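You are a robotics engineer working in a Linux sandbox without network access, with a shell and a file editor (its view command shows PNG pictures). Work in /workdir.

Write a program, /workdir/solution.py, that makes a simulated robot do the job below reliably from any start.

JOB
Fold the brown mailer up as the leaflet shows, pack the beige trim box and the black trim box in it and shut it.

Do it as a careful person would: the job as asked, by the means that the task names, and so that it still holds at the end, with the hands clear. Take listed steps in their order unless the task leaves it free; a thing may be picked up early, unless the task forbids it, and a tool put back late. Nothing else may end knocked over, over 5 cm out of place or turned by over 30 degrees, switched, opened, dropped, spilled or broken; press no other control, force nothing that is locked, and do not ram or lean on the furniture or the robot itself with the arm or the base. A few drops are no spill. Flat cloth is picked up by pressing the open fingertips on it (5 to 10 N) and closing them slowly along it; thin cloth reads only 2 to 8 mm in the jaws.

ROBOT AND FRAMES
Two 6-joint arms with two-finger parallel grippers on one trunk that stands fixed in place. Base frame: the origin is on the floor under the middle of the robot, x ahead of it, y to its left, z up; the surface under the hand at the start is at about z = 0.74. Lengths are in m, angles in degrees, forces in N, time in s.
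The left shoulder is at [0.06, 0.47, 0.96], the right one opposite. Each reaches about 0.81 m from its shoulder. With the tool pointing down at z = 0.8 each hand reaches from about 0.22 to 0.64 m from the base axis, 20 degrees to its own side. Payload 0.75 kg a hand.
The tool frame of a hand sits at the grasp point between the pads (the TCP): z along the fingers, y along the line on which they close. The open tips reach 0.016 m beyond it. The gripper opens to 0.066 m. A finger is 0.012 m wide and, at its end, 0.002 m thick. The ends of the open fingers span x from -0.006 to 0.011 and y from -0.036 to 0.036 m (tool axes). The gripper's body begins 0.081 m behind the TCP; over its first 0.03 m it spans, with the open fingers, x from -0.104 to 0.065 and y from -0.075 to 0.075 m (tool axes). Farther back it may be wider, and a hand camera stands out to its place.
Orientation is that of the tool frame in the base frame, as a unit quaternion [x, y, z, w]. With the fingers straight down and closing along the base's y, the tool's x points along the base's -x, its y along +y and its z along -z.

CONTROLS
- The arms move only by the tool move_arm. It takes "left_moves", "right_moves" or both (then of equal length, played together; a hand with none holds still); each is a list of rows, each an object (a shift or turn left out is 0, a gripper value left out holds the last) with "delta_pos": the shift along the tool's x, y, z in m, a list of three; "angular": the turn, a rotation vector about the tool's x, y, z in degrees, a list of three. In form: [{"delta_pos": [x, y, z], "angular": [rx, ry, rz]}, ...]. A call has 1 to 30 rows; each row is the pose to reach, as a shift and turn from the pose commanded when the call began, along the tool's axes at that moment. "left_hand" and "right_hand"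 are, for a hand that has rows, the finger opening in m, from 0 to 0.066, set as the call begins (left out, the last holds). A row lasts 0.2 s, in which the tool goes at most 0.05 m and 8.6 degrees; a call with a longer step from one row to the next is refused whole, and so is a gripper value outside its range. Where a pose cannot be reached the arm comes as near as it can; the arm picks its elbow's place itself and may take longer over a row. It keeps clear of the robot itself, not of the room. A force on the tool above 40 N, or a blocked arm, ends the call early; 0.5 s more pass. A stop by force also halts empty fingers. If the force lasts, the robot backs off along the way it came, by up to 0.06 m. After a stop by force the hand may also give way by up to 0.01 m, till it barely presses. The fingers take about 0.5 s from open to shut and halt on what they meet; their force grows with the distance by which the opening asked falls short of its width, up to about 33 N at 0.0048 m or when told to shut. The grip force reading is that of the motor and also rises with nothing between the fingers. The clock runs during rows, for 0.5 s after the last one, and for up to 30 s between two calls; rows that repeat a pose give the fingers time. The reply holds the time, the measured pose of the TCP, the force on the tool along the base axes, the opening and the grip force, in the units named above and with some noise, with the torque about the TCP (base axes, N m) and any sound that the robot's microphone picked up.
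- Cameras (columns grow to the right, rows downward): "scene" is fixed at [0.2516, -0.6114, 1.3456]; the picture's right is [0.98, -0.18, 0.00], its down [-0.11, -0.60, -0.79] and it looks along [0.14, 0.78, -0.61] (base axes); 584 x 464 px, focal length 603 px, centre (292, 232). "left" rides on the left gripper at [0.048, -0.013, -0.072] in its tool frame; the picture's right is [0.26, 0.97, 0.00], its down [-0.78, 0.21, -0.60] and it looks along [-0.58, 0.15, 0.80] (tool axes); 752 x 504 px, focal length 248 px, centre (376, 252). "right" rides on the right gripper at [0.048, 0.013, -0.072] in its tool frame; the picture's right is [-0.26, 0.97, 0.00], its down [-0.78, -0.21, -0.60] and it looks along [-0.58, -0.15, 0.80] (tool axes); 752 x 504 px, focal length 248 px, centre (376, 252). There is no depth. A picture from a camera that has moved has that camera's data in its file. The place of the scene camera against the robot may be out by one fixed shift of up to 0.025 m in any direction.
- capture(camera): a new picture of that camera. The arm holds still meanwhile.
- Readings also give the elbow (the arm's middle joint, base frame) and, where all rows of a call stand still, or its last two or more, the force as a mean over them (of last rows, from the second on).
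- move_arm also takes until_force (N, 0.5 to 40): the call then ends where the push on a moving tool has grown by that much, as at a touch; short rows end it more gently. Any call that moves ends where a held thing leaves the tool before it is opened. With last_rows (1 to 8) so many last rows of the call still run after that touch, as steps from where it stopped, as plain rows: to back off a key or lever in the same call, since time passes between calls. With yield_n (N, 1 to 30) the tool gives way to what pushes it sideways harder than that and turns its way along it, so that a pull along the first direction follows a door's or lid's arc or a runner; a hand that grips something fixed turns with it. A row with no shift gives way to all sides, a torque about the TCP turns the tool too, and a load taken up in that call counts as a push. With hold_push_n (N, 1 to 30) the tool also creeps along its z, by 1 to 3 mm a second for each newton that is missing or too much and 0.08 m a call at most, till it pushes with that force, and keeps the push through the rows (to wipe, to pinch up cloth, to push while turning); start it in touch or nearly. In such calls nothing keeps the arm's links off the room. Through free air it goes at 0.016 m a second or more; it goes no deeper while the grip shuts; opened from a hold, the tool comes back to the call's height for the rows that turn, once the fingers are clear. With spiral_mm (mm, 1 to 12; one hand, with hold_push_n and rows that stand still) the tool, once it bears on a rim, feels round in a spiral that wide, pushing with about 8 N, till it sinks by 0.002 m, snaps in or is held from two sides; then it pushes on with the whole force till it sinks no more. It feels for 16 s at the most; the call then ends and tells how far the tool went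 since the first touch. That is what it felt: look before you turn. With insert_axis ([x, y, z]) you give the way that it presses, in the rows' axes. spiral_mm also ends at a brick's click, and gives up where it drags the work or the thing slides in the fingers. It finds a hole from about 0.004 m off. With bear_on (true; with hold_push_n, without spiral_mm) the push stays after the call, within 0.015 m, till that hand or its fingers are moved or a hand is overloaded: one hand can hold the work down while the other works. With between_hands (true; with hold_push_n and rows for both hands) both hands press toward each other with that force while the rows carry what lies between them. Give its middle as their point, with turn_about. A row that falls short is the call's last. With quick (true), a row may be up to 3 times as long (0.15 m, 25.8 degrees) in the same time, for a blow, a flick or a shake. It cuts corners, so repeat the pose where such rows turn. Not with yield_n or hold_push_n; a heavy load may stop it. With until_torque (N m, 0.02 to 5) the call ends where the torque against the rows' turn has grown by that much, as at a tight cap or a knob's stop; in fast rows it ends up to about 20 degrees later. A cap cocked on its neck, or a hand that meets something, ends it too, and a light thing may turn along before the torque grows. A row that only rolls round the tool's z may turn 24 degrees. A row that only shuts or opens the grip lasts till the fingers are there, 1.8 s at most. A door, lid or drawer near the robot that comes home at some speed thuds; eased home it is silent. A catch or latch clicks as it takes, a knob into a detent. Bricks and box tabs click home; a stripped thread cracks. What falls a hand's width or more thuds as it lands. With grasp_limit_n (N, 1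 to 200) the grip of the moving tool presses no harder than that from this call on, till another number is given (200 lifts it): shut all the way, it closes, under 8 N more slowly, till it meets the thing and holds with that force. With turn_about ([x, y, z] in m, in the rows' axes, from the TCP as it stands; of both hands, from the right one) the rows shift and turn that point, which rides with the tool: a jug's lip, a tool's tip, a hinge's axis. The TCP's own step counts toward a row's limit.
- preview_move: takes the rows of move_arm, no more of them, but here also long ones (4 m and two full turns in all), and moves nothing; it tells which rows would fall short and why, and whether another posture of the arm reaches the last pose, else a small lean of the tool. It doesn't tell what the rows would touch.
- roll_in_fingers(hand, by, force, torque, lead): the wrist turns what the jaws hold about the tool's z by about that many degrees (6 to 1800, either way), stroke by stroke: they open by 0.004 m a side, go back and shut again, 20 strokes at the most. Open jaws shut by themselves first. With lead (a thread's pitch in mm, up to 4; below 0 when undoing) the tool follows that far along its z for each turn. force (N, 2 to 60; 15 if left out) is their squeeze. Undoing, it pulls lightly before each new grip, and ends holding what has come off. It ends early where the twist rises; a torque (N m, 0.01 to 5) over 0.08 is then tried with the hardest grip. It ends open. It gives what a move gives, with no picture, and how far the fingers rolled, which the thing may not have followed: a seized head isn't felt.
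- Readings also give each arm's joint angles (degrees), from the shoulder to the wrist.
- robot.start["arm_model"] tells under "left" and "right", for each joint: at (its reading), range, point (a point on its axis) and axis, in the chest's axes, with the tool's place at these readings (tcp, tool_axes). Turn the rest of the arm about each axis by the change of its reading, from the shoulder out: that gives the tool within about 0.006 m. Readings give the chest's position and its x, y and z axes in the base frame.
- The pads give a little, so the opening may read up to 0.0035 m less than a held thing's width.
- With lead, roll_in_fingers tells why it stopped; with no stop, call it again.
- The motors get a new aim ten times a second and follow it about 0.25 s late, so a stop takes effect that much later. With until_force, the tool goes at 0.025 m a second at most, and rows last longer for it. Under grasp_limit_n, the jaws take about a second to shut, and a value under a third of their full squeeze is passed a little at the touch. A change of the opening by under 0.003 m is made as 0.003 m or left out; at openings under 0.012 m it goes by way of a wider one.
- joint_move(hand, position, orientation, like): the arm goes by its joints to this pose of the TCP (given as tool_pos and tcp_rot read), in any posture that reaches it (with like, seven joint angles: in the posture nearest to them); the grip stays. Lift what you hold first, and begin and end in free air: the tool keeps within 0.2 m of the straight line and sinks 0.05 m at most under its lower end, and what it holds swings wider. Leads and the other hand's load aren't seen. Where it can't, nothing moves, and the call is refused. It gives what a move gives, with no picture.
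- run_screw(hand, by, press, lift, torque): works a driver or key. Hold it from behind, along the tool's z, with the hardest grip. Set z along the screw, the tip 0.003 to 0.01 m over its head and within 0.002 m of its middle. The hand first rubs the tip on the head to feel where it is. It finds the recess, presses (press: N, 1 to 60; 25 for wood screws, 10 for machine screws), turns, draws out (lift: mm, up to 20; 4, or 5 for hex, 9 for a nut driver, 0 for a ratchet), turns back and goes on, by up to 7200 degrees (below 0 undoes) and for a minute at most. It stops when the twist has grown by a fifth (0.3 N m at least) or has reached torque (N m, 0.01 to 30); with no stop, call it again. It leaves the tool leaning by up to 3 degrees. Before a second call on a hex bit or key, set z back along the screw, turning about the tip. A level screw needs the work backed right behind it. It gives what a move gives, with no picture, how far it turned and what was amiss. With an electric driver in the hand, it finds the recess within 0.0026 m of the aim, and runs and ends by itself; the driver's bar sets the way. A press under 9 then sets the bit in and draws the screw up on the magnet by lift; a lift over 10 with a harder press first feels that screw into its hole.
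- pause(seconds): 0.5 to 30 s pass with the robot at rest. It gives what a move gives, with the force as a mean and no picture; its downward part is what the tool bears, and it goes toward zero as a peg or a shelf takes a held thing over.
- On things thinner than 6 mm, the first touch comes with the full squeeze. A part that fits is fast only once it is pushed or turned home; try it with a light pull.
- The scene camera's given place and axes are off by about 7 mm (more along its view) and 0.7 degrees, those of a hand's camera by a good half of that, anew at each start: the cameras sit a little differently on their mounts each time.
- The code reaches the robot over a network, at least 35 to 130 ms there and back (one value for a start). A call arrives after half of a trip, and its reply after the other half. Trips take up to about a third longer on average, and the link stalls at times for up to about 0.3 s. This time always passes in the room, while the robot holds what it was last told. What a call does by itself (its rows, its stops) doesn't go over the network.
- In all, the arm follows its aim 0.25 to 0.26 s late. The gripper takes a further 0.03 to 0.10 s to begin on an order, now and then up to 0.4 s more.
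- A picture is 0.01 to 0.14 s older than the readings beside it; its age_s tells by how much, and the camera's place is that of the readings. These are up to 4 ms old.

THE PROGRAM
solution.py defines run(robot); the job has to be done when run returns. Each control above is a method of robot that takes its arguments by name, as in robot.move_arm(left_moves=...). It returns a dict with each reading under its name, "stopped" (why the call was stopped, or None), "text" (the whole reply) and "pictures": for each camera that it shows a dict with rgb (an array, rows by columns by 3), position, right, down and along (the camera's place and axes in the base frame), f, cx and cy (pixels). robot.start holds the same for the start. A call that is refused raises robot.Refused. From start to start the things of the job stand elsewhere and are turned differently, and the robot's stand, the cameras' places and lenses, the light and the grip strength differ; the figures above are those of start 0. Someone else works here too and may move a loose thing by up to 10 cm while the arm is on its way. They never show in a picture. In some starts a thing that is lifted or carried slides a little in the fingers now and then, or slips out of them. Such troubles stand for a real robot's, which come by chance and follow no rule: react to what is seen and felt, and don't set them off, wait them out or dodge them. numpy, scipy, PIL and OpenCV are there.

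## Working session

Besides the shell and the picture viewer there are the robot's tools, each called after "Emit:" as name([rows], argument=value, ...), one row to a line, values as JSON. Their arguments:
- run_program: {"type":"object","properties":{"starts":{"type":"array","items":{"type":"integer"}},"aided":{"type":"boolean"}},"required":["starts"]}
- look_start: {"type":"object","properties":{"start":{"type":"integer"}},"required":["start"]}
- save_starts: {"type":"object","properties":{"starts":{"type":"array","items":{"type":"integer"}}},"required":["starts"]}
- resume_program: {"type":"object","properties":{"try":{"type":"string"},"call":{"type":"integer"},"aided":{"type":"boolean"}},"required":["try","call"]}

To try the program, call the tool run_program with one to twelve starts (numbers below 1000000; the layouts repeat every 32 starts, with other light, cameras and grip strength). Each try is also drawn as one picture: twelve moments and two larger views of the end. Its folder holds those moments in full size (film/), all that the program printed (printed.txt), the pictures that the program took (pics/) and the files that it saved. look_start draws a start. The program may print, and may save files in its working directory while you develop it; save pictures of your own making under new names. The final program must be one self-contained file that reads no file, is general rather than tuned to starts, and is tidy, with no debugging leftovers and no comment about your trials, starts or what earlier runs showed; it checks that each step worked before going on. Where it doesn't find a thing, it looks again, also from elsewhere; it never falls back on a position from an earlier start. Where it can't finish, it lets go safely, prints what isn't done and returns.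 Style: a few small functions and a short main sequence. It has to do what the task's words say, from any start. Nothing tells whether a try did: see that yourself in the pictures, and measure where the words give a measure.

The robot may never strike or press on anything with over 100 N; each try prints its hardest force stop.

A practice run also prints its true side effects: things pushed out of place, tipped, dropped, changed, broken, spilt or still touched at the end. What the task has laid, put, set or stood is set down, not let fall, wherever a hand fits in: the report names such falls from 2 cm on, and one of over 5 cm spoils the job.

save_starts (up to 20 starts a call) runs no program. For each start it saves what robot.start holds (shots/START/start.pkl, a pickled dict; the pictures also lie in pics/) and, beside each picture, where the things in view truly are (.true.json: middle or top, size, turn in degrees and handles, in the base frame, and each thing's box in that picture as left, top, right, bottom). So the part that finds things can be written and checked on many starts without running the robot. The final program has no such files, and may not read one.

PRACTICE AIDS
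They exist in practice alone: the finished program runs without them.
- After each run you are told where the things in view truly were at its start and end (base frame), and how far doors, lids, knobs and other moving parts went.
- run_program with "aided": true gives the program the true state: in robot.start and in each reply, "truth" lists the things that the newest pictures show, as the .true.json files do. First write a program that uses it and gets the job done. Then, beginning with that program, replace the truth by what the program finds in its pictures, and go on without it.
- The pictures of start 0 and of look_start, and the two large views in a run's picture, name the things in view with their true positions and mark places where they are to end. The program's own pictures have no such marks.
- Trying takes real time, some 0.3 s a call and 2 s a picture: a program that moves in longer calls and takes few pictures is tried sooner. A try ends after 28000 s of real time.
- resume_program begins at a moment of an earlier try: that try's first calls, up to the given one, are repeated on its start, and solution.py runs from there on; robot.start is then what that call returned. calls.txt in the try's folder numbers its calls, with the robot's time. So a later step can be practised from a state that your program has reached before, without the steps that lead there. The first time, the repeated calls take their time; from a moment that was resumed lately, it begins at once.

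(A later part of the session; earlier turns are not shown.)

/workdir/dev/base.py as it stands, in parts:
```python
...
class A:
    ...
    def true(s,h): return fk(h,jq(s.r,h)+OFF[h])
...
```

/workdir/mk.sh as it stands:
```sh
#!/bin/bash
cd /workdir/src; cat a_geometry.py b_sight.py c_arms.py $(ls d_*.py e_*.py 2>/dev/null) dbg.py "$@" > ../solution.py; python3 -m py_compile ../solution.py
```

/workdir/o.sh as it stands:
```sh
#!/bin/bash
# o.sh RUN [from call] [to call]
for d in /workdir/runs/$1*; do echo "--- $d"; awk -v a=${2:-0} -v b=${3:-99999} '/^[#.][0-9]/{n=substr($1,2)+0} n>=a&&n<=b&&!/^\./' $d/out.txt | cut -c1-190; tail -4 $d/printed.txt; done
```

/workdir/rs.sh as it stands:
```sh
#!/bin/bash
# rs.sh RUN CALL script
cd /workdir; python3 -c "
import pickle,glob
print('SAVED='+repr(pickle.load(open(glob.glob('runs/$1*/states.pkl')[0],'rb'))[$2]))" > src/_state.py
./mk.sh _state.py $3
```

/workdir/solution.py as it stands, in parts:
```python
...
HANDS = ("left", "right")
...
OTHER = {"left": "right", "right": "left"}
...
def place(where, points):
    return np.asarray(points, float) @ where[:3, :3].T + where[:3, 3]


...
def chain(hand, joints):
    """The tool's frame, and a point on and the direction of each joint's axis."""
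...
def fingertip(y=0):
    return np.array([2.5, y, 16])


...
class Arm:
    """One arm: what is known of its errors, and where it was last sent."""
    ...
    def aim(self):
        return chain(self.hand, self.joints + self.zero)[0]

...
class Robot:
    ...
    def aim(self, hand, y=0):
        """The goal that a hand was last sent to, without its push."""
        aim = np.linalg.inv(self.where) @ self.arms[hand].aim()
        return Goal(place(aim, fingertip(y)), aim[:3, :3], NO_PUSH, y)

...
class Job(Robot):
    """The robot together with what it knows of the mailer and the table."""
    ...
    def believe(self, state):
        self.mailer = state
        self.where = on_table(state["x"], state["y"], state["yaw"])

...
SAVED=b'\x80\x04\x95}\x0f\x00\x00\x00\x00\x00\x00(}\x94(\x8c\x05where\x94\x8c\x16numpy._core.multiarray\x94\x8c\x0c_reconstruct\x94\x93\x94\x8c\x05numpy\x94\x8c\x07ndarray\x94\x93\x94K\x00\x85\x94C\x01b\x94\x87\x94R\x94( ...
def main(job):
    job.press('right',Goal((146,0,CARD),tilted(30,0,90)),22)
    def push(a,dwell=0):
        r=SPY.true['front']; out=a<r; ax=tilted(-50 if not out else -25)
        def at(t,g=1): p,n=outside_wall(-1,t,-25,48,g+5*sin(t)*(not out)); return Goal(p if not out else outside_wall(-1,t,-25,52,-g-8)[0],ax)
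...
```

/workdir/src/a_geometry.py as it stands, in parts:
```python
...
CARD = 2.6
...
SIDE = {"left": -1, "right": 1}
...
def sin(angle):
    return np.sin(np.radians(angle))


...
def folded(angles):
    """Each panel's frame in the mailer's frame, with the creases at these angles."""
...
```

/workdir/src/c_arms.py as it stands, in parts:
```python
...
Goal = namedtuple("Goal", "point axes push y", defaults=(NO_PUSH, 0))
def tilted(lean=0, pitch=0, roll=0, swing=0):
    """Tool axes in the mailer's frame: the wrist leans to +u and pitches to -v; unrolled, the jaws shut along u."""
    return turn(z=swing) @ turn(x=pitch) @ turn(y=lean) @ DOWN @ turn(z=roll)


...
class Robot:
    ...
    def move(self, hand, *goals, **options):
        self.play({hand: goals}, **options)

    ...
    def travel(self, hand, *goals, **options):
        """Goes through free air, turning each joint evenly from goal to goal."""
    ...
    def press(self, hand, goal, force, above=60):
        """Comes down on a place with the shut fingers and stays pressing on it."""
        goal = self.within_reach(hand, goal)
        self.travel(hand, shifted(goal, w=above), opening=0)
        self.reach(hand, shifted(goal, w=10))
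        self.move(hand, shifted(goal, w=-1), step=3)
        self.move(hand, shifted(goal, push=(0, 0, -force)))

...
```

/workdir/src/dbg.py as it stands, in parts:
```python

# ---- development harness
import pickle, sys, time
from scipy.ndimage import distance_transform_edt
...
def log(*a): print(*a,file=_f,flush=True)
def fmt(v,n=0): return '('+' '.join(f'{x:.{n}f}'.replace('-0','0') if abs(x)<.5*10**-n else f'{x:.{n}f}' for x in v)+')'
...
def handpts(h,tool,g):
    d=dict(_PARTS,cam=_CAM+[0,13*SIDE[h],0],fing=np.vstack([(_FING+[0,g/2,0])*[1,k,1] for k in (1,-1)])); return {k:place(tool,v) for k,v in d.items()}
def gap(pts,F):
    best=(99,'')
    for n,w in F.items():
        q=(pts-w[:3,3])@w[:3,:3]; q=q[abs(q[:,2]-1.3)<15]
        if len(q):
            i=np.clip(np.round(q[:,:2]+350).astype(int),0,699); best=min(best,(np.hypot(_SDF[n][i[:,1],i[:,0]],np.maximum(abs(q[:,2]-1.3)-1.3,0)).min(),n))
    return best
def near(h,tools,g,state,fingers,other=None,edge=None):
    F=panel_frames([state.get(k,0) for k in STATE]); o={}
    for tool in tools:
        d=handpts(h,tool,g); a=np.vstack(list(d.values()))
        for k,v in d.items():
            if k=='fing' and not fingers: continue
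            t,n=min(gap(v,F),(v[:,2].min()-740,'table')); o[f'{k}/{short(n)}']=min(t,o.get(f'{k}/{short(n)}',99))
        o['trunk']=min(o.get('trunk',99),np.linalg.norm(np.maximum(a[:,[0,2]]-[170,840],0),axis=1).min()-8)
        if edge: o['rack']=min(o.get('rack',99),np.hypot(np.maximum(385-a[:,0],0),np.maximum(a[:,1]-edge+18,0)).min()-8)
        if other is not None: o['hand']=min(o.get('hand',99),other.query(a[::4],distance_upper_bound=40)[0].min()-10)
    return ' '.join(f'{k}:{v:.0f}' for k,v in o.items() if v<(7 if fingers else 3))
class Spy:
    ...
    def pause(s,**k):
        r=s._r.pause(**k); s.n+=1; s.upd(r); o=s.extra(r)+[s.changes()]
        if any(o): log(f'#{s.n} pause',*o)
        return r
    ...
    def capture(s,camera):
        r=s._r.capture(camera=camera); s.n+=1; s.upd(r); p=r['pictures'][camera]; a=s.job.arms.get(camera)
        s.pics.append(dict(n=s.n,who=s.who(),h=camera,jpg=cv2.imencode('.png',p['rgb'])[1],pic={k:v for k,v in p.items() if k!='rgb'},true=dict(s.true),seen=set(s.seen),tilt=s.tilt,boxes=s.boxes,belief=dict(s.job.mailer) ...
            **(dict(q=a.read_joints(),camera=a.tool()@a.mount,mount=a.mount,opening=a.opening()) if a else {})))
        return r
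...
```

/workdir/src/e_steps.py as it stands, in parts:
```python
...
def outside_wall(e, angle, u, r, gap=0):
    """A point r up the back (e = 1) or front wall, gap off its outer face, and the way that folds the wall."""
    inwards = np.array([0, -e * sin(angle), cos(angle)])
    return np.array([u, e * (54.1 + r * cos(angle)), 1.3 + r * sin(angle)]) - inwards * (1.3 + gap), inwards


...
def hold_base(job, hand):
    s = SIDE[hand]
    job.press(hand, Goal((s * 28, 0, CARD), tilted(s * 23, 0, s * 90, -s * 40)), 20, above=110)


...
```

```bash
cd /workdir; for r in 061 066; do echo "--- $r"; cut -c1-170 runs/${r}_start18/out.txt | tail -45; done; sed -n '/^def run/,$p' runs/066_start18/solution.py | tail -20 | cut -c1-260
```

```text
--- 061
#306 open l (-82 0 27) e(2 6 3) F(-1 -0 -6) W1.3 g15.0 front=90 back=89 outerL=90 fearL=90 bearL=90 fearR=71 bearR=74 topL=77 lid=-1 innerL=102 innerR=14 wingR=-1 M=362,1
#307 rise l (-82 0 55) e(1 5 3) F(-1 -0 -5) W0.6 g14.9 M=362,100,742/-90 | l.f+/outerL:-0 l.f+/topL:0
#308 pinch l (-85 1 55) e(0 6 3) F(2 2 15) W0.6 g8.9 heard: click, click topL=80 innerL=101 M=362,100,741/-90 | 
#309 pause 1 
#310 wipe l (-85 -1 45) e(0 4 -1) F(2 3 12) W1.0 g9.0  | 
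#311 wipe l (-85 -2 36) e(-0 3 -2) F(3 2 13) W0.3 g9.3  | 
#312 wipe l (-85 -2 29) e(0 3 -1) F(1 2 14) W0.3 g9.3  | 
#313 wipe l (-85 -4 20) e(-0 2 -2) F(1 1 13) W0.3 g9.1  | 
#314 open l (-82 3 27) e(1 6 3) F(-1 0 -4) W1.3 g15.2 M=362,100,742/-89 | l.f+/outerL:-0
#315 rise l (-82 3 56) e(2 8 4) F(2 2 -6) W1.9 g15.0 bearR=75 M=362,100,742/-89 t1 | l.f+/outerL:-1 l.f+/topL:0
#316 pinch l (-84 1 55) e(0 6 3) F(0 5 9) W1.0 g8.8 bearR=73 M=362,100,741/-89 | 
#317 pause 1 
#318 wipe l (-85 -1 44) e(-0 4 -2) F(5 6 17) W1.0 g9.0  | 
#319 wipe l (-85 -2 36) e(-0 3 -2) F(3 4 18) W1.0 g9.2  | 
#320 wipe l (-85 -3 27) e(0 2 -3) F(2 3 18) W0.6 g9.1  | 
#321 wipe l (-85 -4 18) e(0 1 -4) F(2 1 19) W0.3 g9.2  | 
#322 open l (-80 4 28) e(2 5 4) F(-1 -0 -6) W0.9 g21.8 front=88 back=90 bearR=70 M=360,101,742/-88 | l.f+/outerL:1
#323 pause 1 
#324 cap left  
--- 066
#352 rel l (-80 -2 52) e(5 3 4) F(7 4 -3) W-1.4 g20.0 front=87 back=87 outerL=90 outerR=86 fearL=90 bearL=90 fearR=89 bearR=89 topL=80 topR=90 innerL=100 innerR=25 wingR=
#353 rel l (-83 -1 66) e(2 4 4) F(5 2 -4) W-1.0 g20.0  | 
#354 hold l (-85 -2 61) e(0 3 3) F(-0 -1 18) W-0.3 g9.8 q(24 15 20)  | 
#355 roll 89 41 70 30 8 r (91 -7 33) e(2 -2 -8) F(3 3 4) W1.7 g32.0  | r.f+/innerR:-0 r.f+/topR:-0 r.f-/outerR:0
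#356 roll 89 43 57 26 5 r (89 -8 38) e(0 -2 -5) F(1 0 1) W1.6 g26.7 outerR=89 topR=94 innerR=24 | r.f+/innerR:-1 r.f+/topR:1 r.f-/outerR:-0
#357 roll 89 42 43 22 3 r (88 -7 41) e(-1 -2 -1) F(6 -2 2) W1.3 g23.3 topR=99 innerR=29 | r.f+/innerR:-1 r.f+/topR:2 r.f-/outerR:-1
#358 roll 89 38 28 24 2 r (90 -5 40) e(1 -0 2) F(12 -6 9) W1.3 g23.4 innerR=37 | r.f+/innerR:-1 r.f-/outerR:0
#359 roll 89 32 14 28 1 r (91 -3 31) e(1 2 -1) F(8 -4 3) W0.4 g27.2 outerR=90 innerR=49 M=359,113,741/-87 | r.f+/innerR:-0 r.f-/outerR:1
#360 roll 89 17 -2 38 0 r (92 -1 18) e(3 4 1) F(11 -5 5) W1.2 g38.4 outerR=89 innerR=51 | r.f+/innerR:-1
#361 pinch r (80 -2 16) e(0 3 -1) F(-0 1 -0) W0.3 g21.9 topR=86 innerR=79 | r.f+/innerR:-1 r.f-/outerR:2
#362 pause 1 outerR=90 topR=72 innerR=108 M=359,114,742/-87
#363 roll 1 r (90 -1 16) e(1 4 -1) F(-12 5 -0) W0.3 g8.6 M=359,114,741/-87 | r.f+/innerR:-0 r.f-/outerR:0
#364 pause 0.5 
#365 roll 5 r (90 -0 15) e(0 5 -2) F(-14 7 0) W0.4 g9.2  | r.f+/innerR:-1 r.f+/topR:-1 r.f-/outerR:1
#366 pause 0.5 
#367 roll 9 r (89 0 15) e(2 5 -2) F(-15 6 -1) W0.3 g11.2 M=357,112,741/-86 | r.f+/innerR:-1 r.f+/topR:-1 r.f-/outerR:1
#368 pause 0.5 topR=71
#369 roll 13 r (88 0 14) e(2 6 -2) F(-14 8 -0) W0.9 g15.3 topR=70 innerR=109 M=355,108,741/-84 | r.f+/innerR:-0 r.f+/topR:-1 r.f-/outerR:-0
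#370 pause 0.5 
#371 roll 0 r (92 -0 16) e(3 3 -1) F(11 -5 3) W0.7 g8.5 topR=80 innerR=100 M=355,108,742/-85 | r.f+/innerR:-1 r.f-/outerR:1
#372 pause 0.5 
#373 open r (86 -3 17) e(3 2 -7) F(0 1 -5) W0.7 g19.5 innerR=99 | 
#374 rise r (84 -3 46) e(1 2 -6) F(-3 2 -5) W0.4 g19.5  | 
#375 pinch r (85 -6 41) e(0 -2 -11) F(-4 2 10) W-0.5 g8.9 heard: click, click M=354,108,741/-85 | 
#376 pause 1 
#377 open r (87 -5 47) e(2 0 -8) F(-1 1 -4) W-0.1 g29.9 front=89 M=354,108,742/-85 | 
#378 rise r (86 -5 92) e(1 -0 -8) F(-0 0 -6) W-0.1 g29.9  | 
#379 cap right  M=354,108,742/-86
#380 cap scene  
def run(robot):
    a=A(robot); P,D=a.P,a.D; h='right'; o='left'; s=1; v=-5
    a.go(o,P(-85,v,48),hand=20,tag='rel'); a.go(o,P(-85,v,62),jaws(a,-1,20,15),tag='rel'); a.go(o,P(-85,v,58),hand=0,grasp_limit_n=10,F=[0,0,-12],tag='hold')
    rolls(a,s,((89,41,70,0,30,8,3),(89,43,57,2,26,5,3),(89,42,43,5,22,3,2),(89,38,28,12,24,2,1),(89,32,14,20,28,1,0),(89,17,-2,25,38,0,0)),v)
    a.point(h,TIP); a.go(h,P(80,v,17),jaws(a,s,-3,25),hand=0,grasp_limit_n=20,tag='pinch'); a.pause(1)
    for t in (1,5,9,13):
        a.point(h,[2.5,-s*a.r[h+'_opening']*500,16]); a.go(h,P(89.5,v,17),jaws(a,s,t,25),tag=f'roll {t}'); a.pause(.5)
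    a.go(h,P(89.5,v,17),jaws(a,s,0,25),tag=f'roll 0'); a.pause(.5)
    a.point(h,TIP);a.go(h,P(s*83,v,24),hand=20,tag='open'); a.go(h,P(s*83,v,52),tag='rise')
    a.go(h,P(s*85,v,52),hand=0,grasp_limit_n=12,F=[0,0,-12],tag='pinch'); a.pause(1)
    a.go(h,P(s*85,v,55),hand=30,tag='open'); a.go(h,P(s*85,v,100),tag='rise')
    a.cap(h); a.cap('scene')
    a.save()
```

```bash
cd /workdir; cat > src/x2.py <<'E'
def main(job):
    def at(angle,force=0,r=52,u=-28,gap=0):
        point,inwards=outside_wall(-1,angle,u,r,gap+5*sin(angle))
        return Goal(point,tilted(-25,np.interp(angle,(60,100,150),(35,30,5))),inwards*force)
    job.press("right", Goal((146, 0, CARD), tilted(30, 0, 90)), 22)
    job.travel('left',Goal((-60,-95,110),at(60).axes),opening=0)
    for force,top,dwell in ((3,150,2),(3,150,25),(8,156,2),(14,160,2),(20,162,2)):
        job.move('left',at(65,gap=8),*[at(a,2) for a in (85,100,115,130,142)],at(top,force),step=8)
        job.pause(dwell); log('F',force,'dwell',dwell,job.robot.true['front'])
        job.move('left',*[at(a) for a in (140,125,110,95,80,65)],at(65,gap=8),step=10); job.pause(3); job.robot.capture('right'); job.robot.capture('scene'); log('rest',job.robot.true['front'])
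E
./rs.sh 084 196 x2.py
```

```text
(no output)
```

Emit:
resume_program(try="084_start30", call=196, aided=true)

```text
start 30: the program ran to its end; ended at 509 s after 36 calls; force stops 0; side effects: ml box right side is still touched; picture: runs/087_start30/film.png
truly, at the start (base frame, m): brown mailer middle [0.321, -0.024, 0.741], turned -93.0 degrees; trim box middle [0.307, -0.342, 0.75], turned -115.0 degrees; brown mailer inside top [0.325, -0.024, 0.743], turned -93.0 degrees; trim box middle [0.462, -0.269, 0.75], turned -169.0 degrees; brown mailer right inner wall middle [0.313, -0.213, 0.741], turned to 0.0 degrees (shut 90.0, open 0.0); brown mailer front wall middle [0.236, -0.02, 0.741], turned to 0.0 degrees (shut 90.0, open 0.0); brown mailer right wall top middle [0.315, -0.178, 0.741], turned to 0.0 degrees (shut 90.0, open 0.0); brown mailer left front ear middle [0.242, 0.089, 0.741], turned to -0.0 degrees (shut 90.0, open 0.0); brown mailer left outer wall middle [0.327, 0.096, 0.741], turned to -0.0 degrees (shut 90.0, open 0.0); brown mailer back wall middle [0.407, -0.027, 0.741], turned to -0.0 degrees (shut 90.0, open 0.0); brown mailer left wall top middle [0.328, 0.131, 0.741], turned to 0.0 degrees (shut 90.0, open 0.0); brown mailer right front ear middle [0.233, -0.128, 0.741], turned to -0.0 degrees (shut 90.0, open 0.0); brown mailer right outer wall middle [0.316, -0.143, 0.741], turned to -0.0 degrees (shut 90.0, open 0.0); brown mailer left back ear middle [0.41, 0.081, 0.741], turned to 0.0 degrees (shut 90.0, open 0.0); brown mailer left inner wall middle [0.33, 0.165, 0.741], turned to 0.0 degrees (shut 90.0, open 0.0); brown mailer right back ear middle [0.401, -0.136, 0.741], turned to 0.0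 degrees (shut 90.0, open 0.0)
truly, at the end (base frame, m): brown mailer middle [0.361, 0.064, 0.742], turned -91.0 degrees; trim box middle [0.307, -0.342, 0.75], turned -115.0 degrees; brown mailer inside top [0.365, 0.064, 0.743], turned -91.0 degrees; trim box middle [0.462, -0.269, 0.75], turned -169.0 degrees; brown mailer right wall top middle [0.357, -0.091, 0.741], turned to 1.0 degrees (shut 90.0, open 0.0); brown mailer right inner wall middle [0.356, -0.124, 0.749], turned to 13.9 degrees (shut 90.0, open 0.0); brown mailer right outer wall middle [0.358, -0.056, 0.741], turned to -0.1 degrees (shut 90.0, open 0.0); brown mailer front wall middle [0.302, 0.066, 0.772], turned to 81.7 degrees (shut 90.0, open 0.0); brown mailer right front ear middle [0.295, -0.042, 0.771], turned to -12.2 degrees (shut 90.0, open 0.0); brown mailer right back ear middle [0.435, -0.047, 0.761], turned to 0.0 degrees (shut 90.0, open 0.0); brown mailer left front ear middle [0.303, 0.174, 0.771], turned to -6.3 degrees (shut 90.0, open 0.0); brown mailer left outer wall middle [0.364, 0.184, 0.742], turned to -0.0 degrees (shut 90.0, open 0.0); brown mailer back wall middle [0.439, 0.062, 0.762], turned to 39.4 degrees (shut 90.0, open 0.0); brown mailer left back ear middle [0.436, 0.17, 0.767], turned to 20.6 degrees (shut 90.0, open 0.0); brown mailer left wall top middle [0.365, 0.219, 0.742], turned to 0.9 degrees (shut 90.0, open 0.0); brown mailer right lid wing middle [0.502, -0.04, 0.814], turned to 0.0 degrees (shut 90.0, open 0.0)
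truly, parts that move: brown mailer right inner wall turns from 90 (shut) to 0 (open) degrees: 0 at the start, 0 to 13.9 on the way, 13.9 at the end; brown mailer front wall turns from 90 (shut) to 0 (open) degrees: 0 at the start, 0 to 81.8 on the way, 81.7 at the end; brown mailer right wall top turns from 90 (shut) to 0 (open) degrees: 0 at the start, 0 to 1 on the way, 1 at the end; brown mailer left front ear turns from 90 (shut) to 0 (open) degrees: -0 at the start, -6.3 to -0 on the way, -6.3 at the end; brown mailer left outer wall turns from 90 (shut) to 0 (open) degrees: -0 at the start, -0 to -0 on the way, -0 at the end; brown mailer back wall turns from 90 (shut) to 0 (open) degrees: -0 at the start, -0 to 39.5 on the way, 39.4 at the end; brown mailer left wall top turns from 90 (shut) to 0 (open) degrees: 0 at the start, 0 to 0.9 on the way, 0.9 at the end; brown mailer right front ear turns from 90 (shut) to 0 (open) degrees: -0 at the start, -12.2 to -0 on the way, -12.2 at the end
```

```bash
cd /workdir; ./o.sh 087
```

```text
--- /workdir/runs/087_start30
#200 press r (144 2 4) e(-2 2 2) F(-3 2 26) y=65
#203  l (-31 -89 54) e(-3 -78 23) F(-5 -2 4) q(-125 6 10)(32 27 173) left hand out of reach, approached as far as the arm can: row 9 (row 9: the arm would meet the robot's body; short by 0.0
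F 3 dwell 2 81.7
#205  l (-30 -89 54) e(-2 0 11) F(-4 -2 3) q(-125 6 12)(29 23 173) left hand out of reach, approached as far as the arm can: row 1 (row 1: the arm would meet the robot's body; short by 0.022
rest 81.7
#209  l (-26 -32 66) e(2 -22 36) F(-6 -5 3) q(-125 6 10)(32 27 173) left hand out of reach, approached as far as the arm can: row 10 (row 10: the arm can't take that pose from this posture; 
F 3 dwell 25 81.7
#211  l (-23 -30 68) e(5 58 25) F(4 3 -2) q(-125 6 12)(29 23 173) left hand out of reach, approached as far as the arm can: row 1 (row 1: the arm can't take that pose from this posture; shor
rest 81.7
#215  l (-36 46 26) e(-8 54 1) F(-6 -8 2) q(-125 6 9)(32 27 173) 
F 8 dwell 2 81.7
#217  l (-25 -30 64) e(3 58 22) F(7 4 -4) q(-125 6 9)(31 25 173) 
rest 81.7
#221  l (-41 45 17) e(-13 51 -5) F(-5 -8 3) q(-125 6 8)(33 27 173) 
F 14 dwell 2 81.7
#223  l (-25 -31 63) e(3 58 20) F(6 6 -4) q(-125 6 9)(32 25 173) 
rest 81.7
#227  l (-48 43 8) e(-20 48 -12) F(-5 -6 4) q(-125 6 8)(33 26 173)  | d405/wingL:1
F 20 dwell 2 81.7
#229  l (-25 -31 63) e(3 58 20) F(6 4 -5) q(-125 6 8)(33 25 173) 
rest 81.7
== 232 end x=361 y=64 yaw=-91 innerR=14 front=82 fearL=-6 back=39 fearR=-12 bearL=21 innerL=17
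```

```bash
cd /workdir; cat > dry.py <<'E'
# dry.py: runs solution.py's main against a robot that follows perfectly; prints tight clearances
import sys,os
os.chdir('/tmp'); src=open('/workdir/solution.py').read(); exec(src); DRY=True
from scipy.spatial import cKDTree
def log(*a): print(*a)
class Fake:
    class Refused(Exception): pass
    def __init__(s): s.g={h:66. for h in HANDS}; s.q={'left':np.array([-40,0,100,0,50,0.]),'right':np.array([-40,0,100,0,50,0.])}; s.start=s.reading(); s.start['pictures']={h:dict(right=[1,0,0],down=[0,1,0],along=[0,0,1],position=[0,0,0]) for h in HANDS}; s.true={}; s.n=0
    def reading(s):
        r=dict(text='',stopped=None)
        for h in HANDS:
            q=s.job.arms[h].joints if hasattr(s,'job') else s.q[h]; t=chain(h,q)[0]
            r.update({h+'_tool_pos':t[:3,3]/1000,h+'_tcp_rot':Rotation.from_matrix(t[:3,:3]).as_quat(),h+'_joint angles':np.insert(q,2,0),h+'_opening':s.g[h]/1000,h+'_wrist_force':np.zeros(3)})
        return r
    who=Spy.who
    def move_arm(s,**k):
        b=s.job; s.n+=1
        for h in HANDS:
            if h+'_moves' not in k: continue
            s.g[h]=k.get(h+'_hand',s.g[h]/1000)*1000; n=len(k[h+'_moves']); rows,s.rows[h]=s.rows[h][:n],s.rows[h][n:]; o=b.arms[OTHER[h]]; who=s.who()
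            if not rows: continue
            c=near(h,[t for t,_ in rows],s.g[h],b.mailer,who.startswith('travel'),cKDTree(np.vstack(list(handpts(o.hand,o.aim(),s.g[o.hand]).values()))[::3]),getattr(b,'edge',None),MARGIN)
            Q=np.array([q for _,q in rows]); lim=Q[:,4].min()<14 or Q[:,4].max()>120 or abs(Q[:,[3,5]]).max()>168 or Q[:,1].min()<-100 or Q[:,2].min()<22
            if c or lim: print(s.n,who,h[0],fmt(place(np.linalg.inv(b.where)@rows[-1][0],fingertip())),*(['q'+fmt(Q.min(0))+fmt(Q.max(0))] if lim else []),'|',c)
        return s.reading()
    def pause(s,**k): return s.reading()
    def joint_move(s,**k): return s.reading()
    def capture(s,*a,**k): pass
    def keep(s,*a): print('==',*a)
MARGIN=10
SPY=Fake(); SPY.rows={h:[] for h in HANDS}; job=Job(SPY); SPY.job=job
if 'SAVED' in globals():
    d,t,n,_=pickle.loads(SAVED); arms=d.pop('arms'); job.__dict__.update(d); SPY.true=t; job.believe({**job.mailer,**t})
    for h in HANDS: job.arms[h].joints=arms[h]['joints']+arms[h]['zero']
for a in job.arms.values(): a.reading=SPY.reading()
for a in sys.argv[1:]: exec(a)
job.believe(job.mailer)
Job.look=lambda s,**k:None; Job.picture=lambda s,h:None; Arm.learn=lambda s:None
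main(job)
E
python3 - <<'E'
import re
s=open('/workdir/src/dbg.py').read()
s=s.replace("def near(h,tools,g,state,fingers,other=None,edge=None):","def near(h,tools,g,state,fingers,other=None,edge=None,margin=0):").replace("if v<(7 if fingers else 3))","if v<(margin or (7 if fingers else 3)))").replace("abs(q[:,2]-1.3)<15","abs(q[:,2]-1.3)<22")
s=s.replace("# ---- development harness","# ---- development harness\nDRY=False")
s+='''def assume(job,**k):
    if DRY: job.mailer.update({n.replace('_',' '):v for n,v in k.items()})
'''
open('/workdir/src/dbg.py','w').write(s)
E
cat > src/x2.py <<'E'
def main(job):
    def at(angle,force=0,r=52,u=-28,gap=0):
        point,inwards=outside_wall(-1,angle,u,r,gap+5*sin(angle))
        return Goal(point,tilted(-np.interp(angle,(100,150),(50,35))),inwards*force)
    job.press("right", Goal((146, 0, CARD), tilted(30, 0, 90)), 22)
    job.travel('left',Goal((-60,-90,110),at(60).axes),opening=0)
    for force,top,dwell in ((3,150,2),(3,150,25),(8,156,2),(14,160,2),(20,162,2)):
        job.move('left',at(65,gap=5),*[at(a,2) for a in (85,100,115,130,142)],at(top,force),step=8)
        job.pause(dwell); log('F',force,'dwell',dwell,job.robot.true['front'])
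        job.move('left',*[at(a) for a in (140,125,110,95,80,65)],at(65,gap=5),step=10); job.pause(3); job.robot.capture('right'); job.robot.capture('scene'); log('rest',job.robot.true['front'])
E
./rs.sh 084 196 x2.py; python3 dry.py
```

```text
F 3 dwell 2 81.8
rest 81.8
F 3 dwell 25 81.8
rest 81.8
F 8 dwell 2 81.8
rest 81.8
F 14 dwell 2 81.8
rest 81.8
F 20 dwell 2 81.8
rest 81.8
```

Emit:
resume_program(try="084_start30", call=196, aided=true)

```text
start 30: the program ran to its end; ended at 511 s after 37 calls; force stops 0; side effects: ml box right side is still touched; picture: runs/088_start30/film.png
truly, at the start (base frame, m): brown mailer middle [0.321, -0.024, 0.741], turned -93.0 degrees; trim box middle [0.307, -0.342, 0.75], turned -115.0 degrees; brown mailer inside top [0.325, -0.024, 0.743], turned -93.0 degrees; trim box middle [0.462, -0.269, 0.75], turned -169.0 degrees; brown mailer right inner wall middle [0.313, -0.213, 0.741], turned to 0.0 degrees (shut 90.0, open 0.0); brown mailer front wall middle [0.236, -0.02, 0.741], turned to 0.0 degrees (shut 90.0, open 0.0); brown mailer right wall top middle [0.315, -0.178, 0.741], turned to 0.0 degrees (shut 90.0, open 0.0); brown mailer left front ear middle [0.242, 0.089, 0.741], turned to -0.0 degrees (shut 90.0, open 0.0); brown mailer left outer wall middle [0.327, 0.096, 0.741], turned to -0.0 degrees (shut 90.0, open 0.0); brown mailer back wall middle [0.407, -0.027, 0.741], turned to -0.0 degrees (shut 90.0, open 0.0); brown mailer left wall top middle [0.328, 0.131, 0.741], turned to 0.0 degrees (shut 90.0, open 0.0); brown mailer right front ear middle [0.233, -0.128, 0.741], turned to -0.0 degrees (shut 90.0, open 0.0); brown mailer right outer wall middle [0.316, -0.143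, 0.741], turned to -0.0 degrees (shut 90.0, open 0.0); brown mailer left back ear middle [0.41, 0.081, 0.741], turned to 0.0 degrees (shut 90.0, open 0.0); brown mailer left inner wall middle [0.33, 0.165, 0.741], turned to 0.0 degrees (shut 90.0, open 0.0); brown mailer right back ear middle [0.401, -0.136, 0.741], turned to 0.0 degrees (shut 90.0, open 0.0)
truly, at the end (base frame, m): brown mailer middle [0.402, 0.057, 0.742], turned -106.0 degrees; trim box middle [0.307, -0.342, 0.75], turned -115.0 degrees; brown mailer inside top [0.406, 0.056, 0.743], turned -106.0 degrees; trim box middle [0.462, -0.269, 0.75], turned -169.0 degrees; brown mailer right wall top middle [0.359, -0.092, 0.741], turned to 0.9 degrees (shut 90.0, open 0.0); brown mailer right inner wall middle [0.35, -0.124, 0.749], turned to 13.9 degrees (shut 90.0, open 0.0); brown mailer right outer wall middle [0.369, -0.059, 0.741], turned to -0.1 degrees (shut 90.0, open 0.0); brown mailer right front ear middle [0.314, -0.031, 0.771], turned to -13.5 degrees (shut 90.0, open 0.0); brown mailer front wall middle [0.349, 0.072, 0.773], turned to 88.8 degrees (shut 90.0, open 0.0); brown mailer right back ear middle [0.446, -0.069, 0.76], turned to 0.0 degrees (shut 90.0, open 0.0); brown mailer left front ear middle [0.376, 0.177, 0.772], turned to -7.9 degrees (shut 90.0, open 0.0); brown mailer right lid wing middle [0.513, -0.079, 0.813], turned to 0.0 degrees (shut 90.0, open 0.0); brown mailer back wall middle [0.477, 0.035, 0.761], turned to 38.9 degrees (shut 90.0, open 0.0); brown mailer left outer wall middle [0.435, 0.172, 0.742], turned to 0.0 degrees (shut 90.0, open 0.0); brown mailer left wall top middle [0.444, 0.206, 0.742], turned to 0.8 degrees (shut 90.0, open 0.0); brown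 mailer lid middle [0.541, 0.017, 0.813], turned to -1.2 degrees (shut 90.0, open 0.0)
truly, parts that move: brown mailer right inner wall turns from 90 (shut) to 0 (open) degrees: 0 at the start, 0 to 13.9 on the way, 13.9 at the end; brown mailer front wall turns from 90 (shut) to 0 (open) degrees: 0 at the start, 0 to 149.7 on the way, 88.8 at the end; brown mailer right wall top turns from 90 (shut) to 0 (open) degrees: 0 at the start, 0 to 1 on the way, 0.9 at the end; brown mailer left front ear turns from 90 (shut) to 0 (open) degrees: -0 at the start, -31.4 to -0 on the way, -7.9 at the end; brown mailer left outer wall turns from 90 (shut) to 0 (open) degrees: -0 at the start, -0 to 0.1 on the way, 0 at the end; brown mailer back wall turns from 90 (shut) to 0 (open) degrees: -0 at the start, -0 to 39.5 on the way, 38.9 at the end; brown mailer left wall top turns from 90 (shut) to 0 (open) degrees: 0 at the start, 0 to 0.9 on the way, 0.8 at the end; brown mailer right front ear turns from 90 (shut) to 0 (open) degrees: -0 at the start, -31.2 to -0 on the way, -13.5 at the end
```

```bash
cd /workdir; ./o.sh 088
```

```text
--- /workdir/runs/088_start30
#202 press r (145 0 4) e(-1 0 2) F(1 -3 26) y=65
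#204  l (-22 -17 35) e(6 -6 4) F(-8 -11 12) front=143 fearL=-11 fearR=-15
#205 pause front=146 fearL=-23 fearR=-23
F 3 dwell 2 146.2
#206  l (-26 -75 57) e(2 11 14) F(-8 0 23) front=82 fearL=-7 fearR=-12
rest 81.0
#210  l (-22 -16 35) e(6 -5 5) F(-8 -11 13) front=144 fearL=-13 fearR=-16
#211 pause front=148 fearL=-28 fearR=-28
F 3 dwell 25 147.8
#212  l (-26 -76 58) e(2 10 14) F(-9 -1 20) front=81 fearL=-7 fearR=-12
#213 pause front=79
rest 79.3
#216  l (-22 -8 34) e(6 0 8) F(-3 -10 18) x=367 yaw=-94 front=146 fearL=-18 fearR=-19
#217 pause front=150 fearL=-31 fearR=-31
F 8 dwell 2 149.7
#218  l (-29 -86 42) e(-1 -1 -2) F(2 2 3) front=89 fearL=-8 fearR=-14
rest 88.8
#222  l (-30 -11 14) e(-2 -5 -8) F(-5 -12 14) x=390 y=60 yaw=-102 front=143 fearL=-15 fearR=-17
#223 pause fearL=-17
F 14 dwell 2 143.3
#224  l (-29 -86 43) e(-1 0 -1) F(2 1 3) front=89 fearL=-8 fearR=-14
rest 88.8
#228  l (-40 -12 1) e(-12 -6 -19) F(-9 -16 13) x=400 y=57 yaw=-105 front=108
F 20 dwell 2 107.7
#230  l (-29 -86 42) e(-1 0 -2) F(1 2 2) x=402 front=89
rest 88.8
== 233 end x=402 y=57 yaw=-106 innerR=14 front=89 fearL=-8 back=39 fearR=-14 bearL=20 innerL=17
```

```bash
cd /workdir; cat > src/x2.py <<'E'
def main(job):
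    def at(angle,force=0,r=42,u=-28,gap=0):
        point,inwards=outside_wall(-1,angle,u,r,gap+7*sin(angle))
        return Goal(point,tilted(-np.interp(angle,(100,150),(45,35))),inwards*force)
    job.press("right", Goal((146, 0, CARD), tilted(30, 0, 90)), 22)
    job.travel('left',Goal((-60,-95,110),at(60).axes),opening=0)
    for force,top,dwell in ((3,152,2),(3,152,2),(3,152,8),(3,152,30),(3,152,30)):
        job.move('left',at(65,gap=10),*[at(a,2) for a in (85,100,115,130,142)],at(top,force),step=8)
        job.pause(dwell); log('F',force,'dwell',dwell,job.robot.true['front'])
        job.move('left',*[at(a,gap=3) for a in (140,125,110,95,80)],at(65,gap=10),step=10); job.pause(3); job.robot.capture('scene'); log('rest',job.robot.true['front'])
    for _ in range(3): job.pause(30); job.robot.capture('scene'); log('rest',job.robot.true['front'])
E
./rs.sh 084 196 x2.py; python3 dry.py | grep -v "^F\|^rest"
```

```text
(no output)
```

Emit:
resume_program(try="084_start30", call=196, aided=true)

```text
start 30: the program ran to its end; ended at 637 s after 36 calls; force stops 0; side effects: ml box right side is still touched; picture: runs/089_start30/film.png
truly, at the start (base frame, m): brown mailer middle [0.321, -0.024, 0.741], turned -93.0 degrees; trim box middle [0.307, -0.342, 0.75], turned -115.0 degrees; brown mailer inside top [0.325, -0.024, 0.743], turned -93.0 degrees; trim box middle [0.462, -0.269, 0.75], turned -169.0 degrees; brown mailer right inner wall middle [0.313, -0.213, 0.741], turned to 0.0 degrees (shut 90.0, open 0.0); brown mailer front wall middle [0.236, -0.02, 0.741], turned to 0.0 degrees (shut 90.0, open 0.0); brown mailer right wall top middle [0.315, -0.178, 0.741], turned to 0.0 degrees (shut 90.0, open 0.0); brown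 mailer left front ear middle [0.242, 0.089, 0.741], turned to -0.0 degrees (shut 90.0, open 0.0); brown mailer left outer wall middle [0.327, 0.096, 0.741], turned to -0.0 degrees (shut 90.0, open 0.0); brown mailer back wall middle [0.407, -0.027, 0.741], turned to -0.0 degrees (shut 90.0, open 0.0); brown mailer left wall top middle [0.328, 0.131, 0.741], turned to 0.0 degrees (shut 90.0, open 0.0); brown mailer right front ear middle [0.233, -0.128, 0.741], turned to -0.0 degrees (shut 90.0, open 0.0); brown mailer right outer wall middle [0.316, -0.143, 0.741], turned to -0.0 degrees (shut 90.0, open 0.0); brown mailer left back ear middle [0.41, 0.081, 0.741], turned to 0.0 degrees (shut 90.0, open 0.0); brown mailer left inner wall middle [0.33, 0.165, 0.741], turned to 0.0 degrees (shut 90.0, open 0.0); brown mailer right back ear middle [0.401, -0.136, 0.741], turned to 0.0 degrees (shut 90.0, open 0.0)
truly, at the end (base frame, m): brown mailer middle [0.363, 0.064, 0.742], turned -92.0 degrees; trim box middle [0.307, -0.342, 0.75], turned -115.0 degrees; brown mailer inside top [0.367, 0.064, 0.743], turned -92.0 degrees; trim box middle [0.462, -0.269, 0.75], turned -169.0 degrees; brown mailer right wall top middle [0.357, -0.091, 0.741], turned to 1.0 degrees (shut 90.0, open 0.0); brown mailer right inner wall middle [0.356, -0.124, 0.749], turned to 13.9 degrees (shut 90.0, open 0.0); brown mailer right outer wall middle [0.359, -0.056, 0.741], turned to -0.1 degrees (shut 90.0, open 0.0); brown mailer front wall middle [0.308, 0.066, 0.773], turned to 87.2 degrees (shut 90.0, open 0.0); brown mailer left front ear middle [0.31, 0.175, 0.771], turned to -6.5 degrees (shut 90.0, open 0.0); brown mailer right front ear middle [0.298, -0.042, 0.771], turned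 to -12.5 degrees (shut 90.0, open 0.0); brown mailer right back ear middle [0.436, -0.048, 0.76], turned to 0.0 degrees (shut 90.0, open 0.0); brown mailer left outer wall middle [0.368, 0.184, 0.742], turned to -0.0 degrees (shut 90.0, open 0.0); brown mailer left wall top middle [0.37, 0.219, 0.742], turned to 0.7 degrees (shut 90.0, open 0.0); brown mailer right lid wing middle [0.504, -0.042, 0.814], turned to 0.0 degrees (shut 90.0, open 0.0); brown mailer back wall middle [0.442, 0.061, 0.761], turned to 39.1 degrees (shut 90.0, open 0.0); brown mailer left inner wall middle [0.371, 0.251, 0.751], turned to 17.3 degrees (shut 90.0, open 0.0)
truly, parts that move: brown mailer right inner wall turns from 90 (shut) to 0 (open) degrees: 0 at the start, 0 to 13.9 on the way, 13.9 at the end; brown mailer front wall turns from 90 (shut) to 0 (open) degrees: 0 at the start, 0 to 146.9 on the way, 87.2 at the end; brown mailer right wall top turns from 90 (shut) to 0 (open) degrees: 0 at the start, 0 to 1 on the way, 1 at the end; brown mailer left front ear turns from 90 (shut) to 0 (open) degrees: -0 at the start, -25.3 to -0 on the way, -6.5 at the end; brown mailer left outer wall turns from 90 (shut) to 0 (open) degrees: -0 at the start, -0 to 0.1 on the way, -0 at the end; brown mailer back wall turns from 90 (shut) to 0 (open) degrees: -0 at the start, -0 to 39.5 on the way, 39.1 at the end; brown mailer left wall top turns from 90 (shut) to 0 (open) degrees: 0 at the start, 0 to 0.9 on the way, 0.7 at the end; brown mailer right front ear turns from 90 (shut) to 0 (open) degrees: -0 at the start, -25.4 to -0 on the way, -12.5 at the end
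```

```bash
cd /workdir; ./o.sh 089
```

```text
--- /workdir/runs/089_start30
#202  l (-23 -25 29) e(5 -6 4) F(-7 -11 13) front=143 fearL=-12 fearR=-15
#203 pause front=146 fearL=-22 fearR=-22
F 3 dwell 2 145.6
#204  l (-29 -88 32) e(-1 0 0) F(2 2 4) front=86 fearL=-6 fearR=-13
rest 86.0
#207  l (-24 -25 29) e(4 -6 4) F(-6 -11 12) front=142 fearL=-9
#208 pause front=145 fearL=-21 fearR=-21
F 3 dwell 2 145.2
#209  l (-29 -88 32) e(-1 0 0) F(1 2 2) front=87 fearL=-6 fearR=-12
rest 86.6
#212  l (-24 -26 28) e(4 -6 3) F(-8 -11 12) front=143 fearL=-10 fearR=-14
#213 pause x=362 front=146 fearL=-24 fearR=-24
F 3 dwell 8 146.3
#214  l (-29 -88 32) e(-1 0 0) F(1 2 3) front=87 fearL=-6 fearR=-12
rest 86.3
#217  l (-23 -26 29) e(5 -7 4) F(-8 -12 13) front=142 fearL=-9 fearR=-14
#218 pause front=147 fearL=-25 fearR=-25
F 3 dwell 30 146.9
#219  l (-29 -88 31) e(-1 0 -1) F(2 2 3) front=87 fearL=-6 fearR=-12
rest 87.2
#222  l (-23 -25 28) e(5 -6 3) F(-7 -12 12) front=142 fearL=-9
#223 pause x=364 front=146 fearL=-24 fearR=-24
F 3 dwell 30 146.3
#224  l (-29 -87 31) e(-1 1 -1) F(1 1 3) front=87 fearL=-6 fearR=-12
rest 87.2
rest 87.2
rest 87.2
rest 87.2
== 232 end x=363 y=64 yaw=-92 innerR=14 front=87 fearL=-6 back=39 fearR=-12 bearL=20 innerL=17
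```

```bash
cd /workdir; cat > src/x2.py <<'E'
def main(job):
    hand,wall='right','back'; hold_base(job,'left')
    s, e, ear = SIDE[hand], 1, f"{hand} {wall} ear"
    def at(angle, gap, r=36, height=22, force=0):
        axes = tilted(s * 50, 0, 0, -s * 8 * (angle > 120))
        panel = folded({**job.mailer, ear: angle})[ear]
        return Goal(place(panel, (s * (85 + r), e * (54.1 + height), -gap)), axes, panel[:3, 2] * force)
    start = min(job.mailer[ear], 60) - 15
    job.travel(hand, Goal((s * 180, e * 60, 90), at(0, 0).axes), at(start, 15, 70, 40), opening=0)
    job.move(hand, at(start, 15, height=30),step=8)
    for angle in np.linspace(start + 15, 160, 11):
        job.move(hand,at(angle, 4.5, force=2), step=8); assume(job,right_back_ear=angle)
        if 20<angle<100: job.robot.capture('scene')
E
./rs.sh 084 213 x2.py; python3 dry.py
```

```text
2 travel<press l (-28 0 113) q(48 12 107 0 31 -179)(52 19 111 4 34 -155) | 
3 reach<press l (-28 0 13) q(52 22 108 -1 16 -179)(52 32 109 -1 27 -179) | 
4 press<hold_base l (-28 0 2) q(52 32 109 -1 14 -179)(52 33 109 -1 15 -178) | 
5 press<hold_base l (-28 0 3) q(52 33 109 -1 14 -178)(52 33 109 -1 14 -178) | 
18  r (53 41 26) | rail/wingR:9 body/wingR:7
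```

Emit:
resume_program(try="084_start30", call=213, aided=true)

```text
start 30: the program ran to its end; ended at 494 s after 24 calls; force stops 0; side effects: ml box is still touched; ml box right back ear is still touched; ml box right dust is still touched; picture: runs/090_start30/film.png
truly, at the start (base frame, m): brown mailer middle [0.321, -0.024, 0.741], turned -93.0 degrees; trim box middle [0.307, -0.342, 0.75], turned -115.0 degrees; brown mailer inside top [0.325, -0.024, 0.743], turned -93.0 degrees; trim box middle [0.462, -0.269, 0.75], turned -169.0 degrees; brown mailer right inner wall middle [0.313, -0.213, 0.741], turned to 0.0 degrees (shut 90.0, open 0.0); brown mailer front wall middle [0.236, -0.02, 0.741], turned to 0.0 degrees (shut 90.0, open 0.0); brown mailer right wall top middle [0.315, -0.178, 0.741], turned to 0.0 degrees (shut 90.0, open 0.0); brown mailer left front ear middle [0.242, 0.089, 0.741], turned to -0.0 degrees (shut 90.0, open 0.0); brown mailer left outer wall middle [0.327, 0.096, 0.741], turned to -0.0 degrees (shut 90.0, open 0.0); brown mailer back wall middle [0.407, -0.027, 0.741], turned to -0.0 degrees (shut 90.0, open 0.0); brown mailer left wall top middle [0.328, 0.131, 0.741], turned to 0.0 degrees (shut 90.0, open 0.0); brown mailer right front ear middle [0.233, -0.128, 0.741], turned to -0.0 degrees (shut 90.0, open 0.0); brown mailer right outer wall middle [0.316, -0.143, 0.741], turned to -0.0 degrees (shut 90.0, open 0.0); brown mailer left back ear middle [0.41, 0.081, 0.741], turned to 0.0 degrees (shut 90.0, open 0.0); brown mailer left inner wall middle [0.33, 0.165, 0.741], turned to 0.0 degrees (shut 90.0, open 0.0); brown mailer right back ear middle [0.401, -0.136, 0.741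], turned to 0.0 degrees (shut 90.0, open 0.0)
truly, at the end (base frame, m): brown mailer middle [0.369, 0.068, 0.741], turned -85.0 degrees; trim box middle [0.307, -0.342, 0.75], turned -115.0 degrees; brown mailer inside top [0.373, 0.069, 0.743], turned -85.0 degrees; trim box middle [0.462, -0.269, 0.75], turned -169.0 degrees; brown mailer right back ear middle [0.421, 0.001, 0.777], turned to 124.0 degrees (shut 90.0, open 0.0); brown mailer front wall middle [0.311, 0.063, 0.772], turned to 81.5 degrees (shut 90.0, open 0.0); brown mailer right outer wall middle [0.38, -0.051, 0.742], turned to 0.0 degrees (shut 90.0, open 0.0); brown mailer right lid wing middle [0.441, -0.018, 0.854], turned to 48.4 degrees (shut 90.0, open 0.0); brown mailer back wall middle [0.434, 0.074, 0.771], turned to 69.3 degrees (shut 90.0, open 0.0); brown mailer left outer wall middle [0.359, 0.188, 0.742], turned to 0.1 degrees (shut 90.0, open 0.0); brown mailer right wall top middle [0.383, -0.086, 0.742], turned to 1.1 degrees (shut 90.0, open 0.0); brown mailer left front ear middle [0.299, 0.171, 0.771], turned to -6.3 degrees (shut 90.0, open 0.0); brown mailer left back ear middle [0.425, 0.182, 0.769], turned to -2.6 degrees (shut 90.0, open 0.0); brown mailer right inner wall middle [0.386, -0.119, 0.75], turned to 13.9 degrees (shut 90.0, open 0.0); brown mailer right front ear middle [0.316, -0.045, 0.771], turned to -12.2 degrees (shut 90.0, open 0.0); brown mailer lid middle [0.45, 0.076, 0.853], turned to 15.6 degrees (shut 90.0, open 0.0)
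truly, parts that move: brown mailer right inner wall turns from 90 (shut) to 0 (open) degrees: 0 at the start, 0 to 13.9 on the way, 13.9 at the end; brown mailer front wall turns from 90 (shut) to 0 (open) degrees: 0 at the start, 0 to 81.8 on the way, 81.5 at the end; brown mailer right wall top turns from 90 (shut) to 0 (open) degrees: 0 at the start, 0 to 1.4 on the way, 1.1 at the end; brown mailer left front ear turns from 90 (shut) to 0 (open) degrees: -0 at the start, -6.3 to -0 on the way, -6.3 at the end; brown mailer left outer wall turns from 90 (shut) to 0 (open) degrees: -0 at the start, -0 to 0.1 on the way, 0.1 at the end; brown mailer back wall turns from 90 (shut) to 0 (open) degrees: -0 at the start, -0 to 141.8 on the way, 69.3 at the end; brown mailer left wall top turns from 90 (shut) to 0 (open) degrees: 0 at the start, 0 to 0.9 on the way, 0.8 at the end; brown mailer right front ear turns from 90 (shut) to 0 (open) degrees: -0 at the start, -12.2 to -0 on the way, -12.2 at the end
```

```bash
cd /workdir; ./o.sh 090 220
```

```text
--- /workdir/runs/090_start30
#221  r (115 84 25) e(0 -1 -1) F(3 -6 4) 
#222  r (118 62 24) e(-3 -3 2) F(-4 8 -5) back=90 bearR=9
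#223  r (121 54 25) e(-1 0 1) F(-3 9 -5) back=94 bearR=14
#224  r (119 47 28) e(0 2 2) F(-3 8 -5) back=96 bearR=25
#226  r (119 46 31) e(5 10 4) F(0 9 -6) 
#228  r (116 47 33) e(10 18 5) F(0 11 -4) 
#230  r (109 49 37) e(12 25 8) F(7 5 0) 
#232  r (105 51 36) e(18 29 7) F(21 -4 10) 
#234  r (100 59 39) e(23 36 9) F(23 -4 11) y=64 bearR=20
#235  r (94 68 40) e(26 41 11) F(14 5 3) x=367 y=67 yaw=-87 back=90 bearR=31 wingR=16
#236  r (75 60 34) e(15 27 6) F(13 -3 8) back=75 bearR=110 lid=11 wingR=44 | rail/wingR:2
#237  r (71 69 32) e(17 28 5) F(16 -6 10) x=369 yaw=-85 back=69 bearR=124 lid=16 wingR=48 | rail/wingR:2
== 237 end x=369 y=68 yaw=-85 innerR=14 front=82 fearL=-6 back=69 fearR=-12 bearL=-3 innerL=17 bearR=124 lid=16 wingR=48
```

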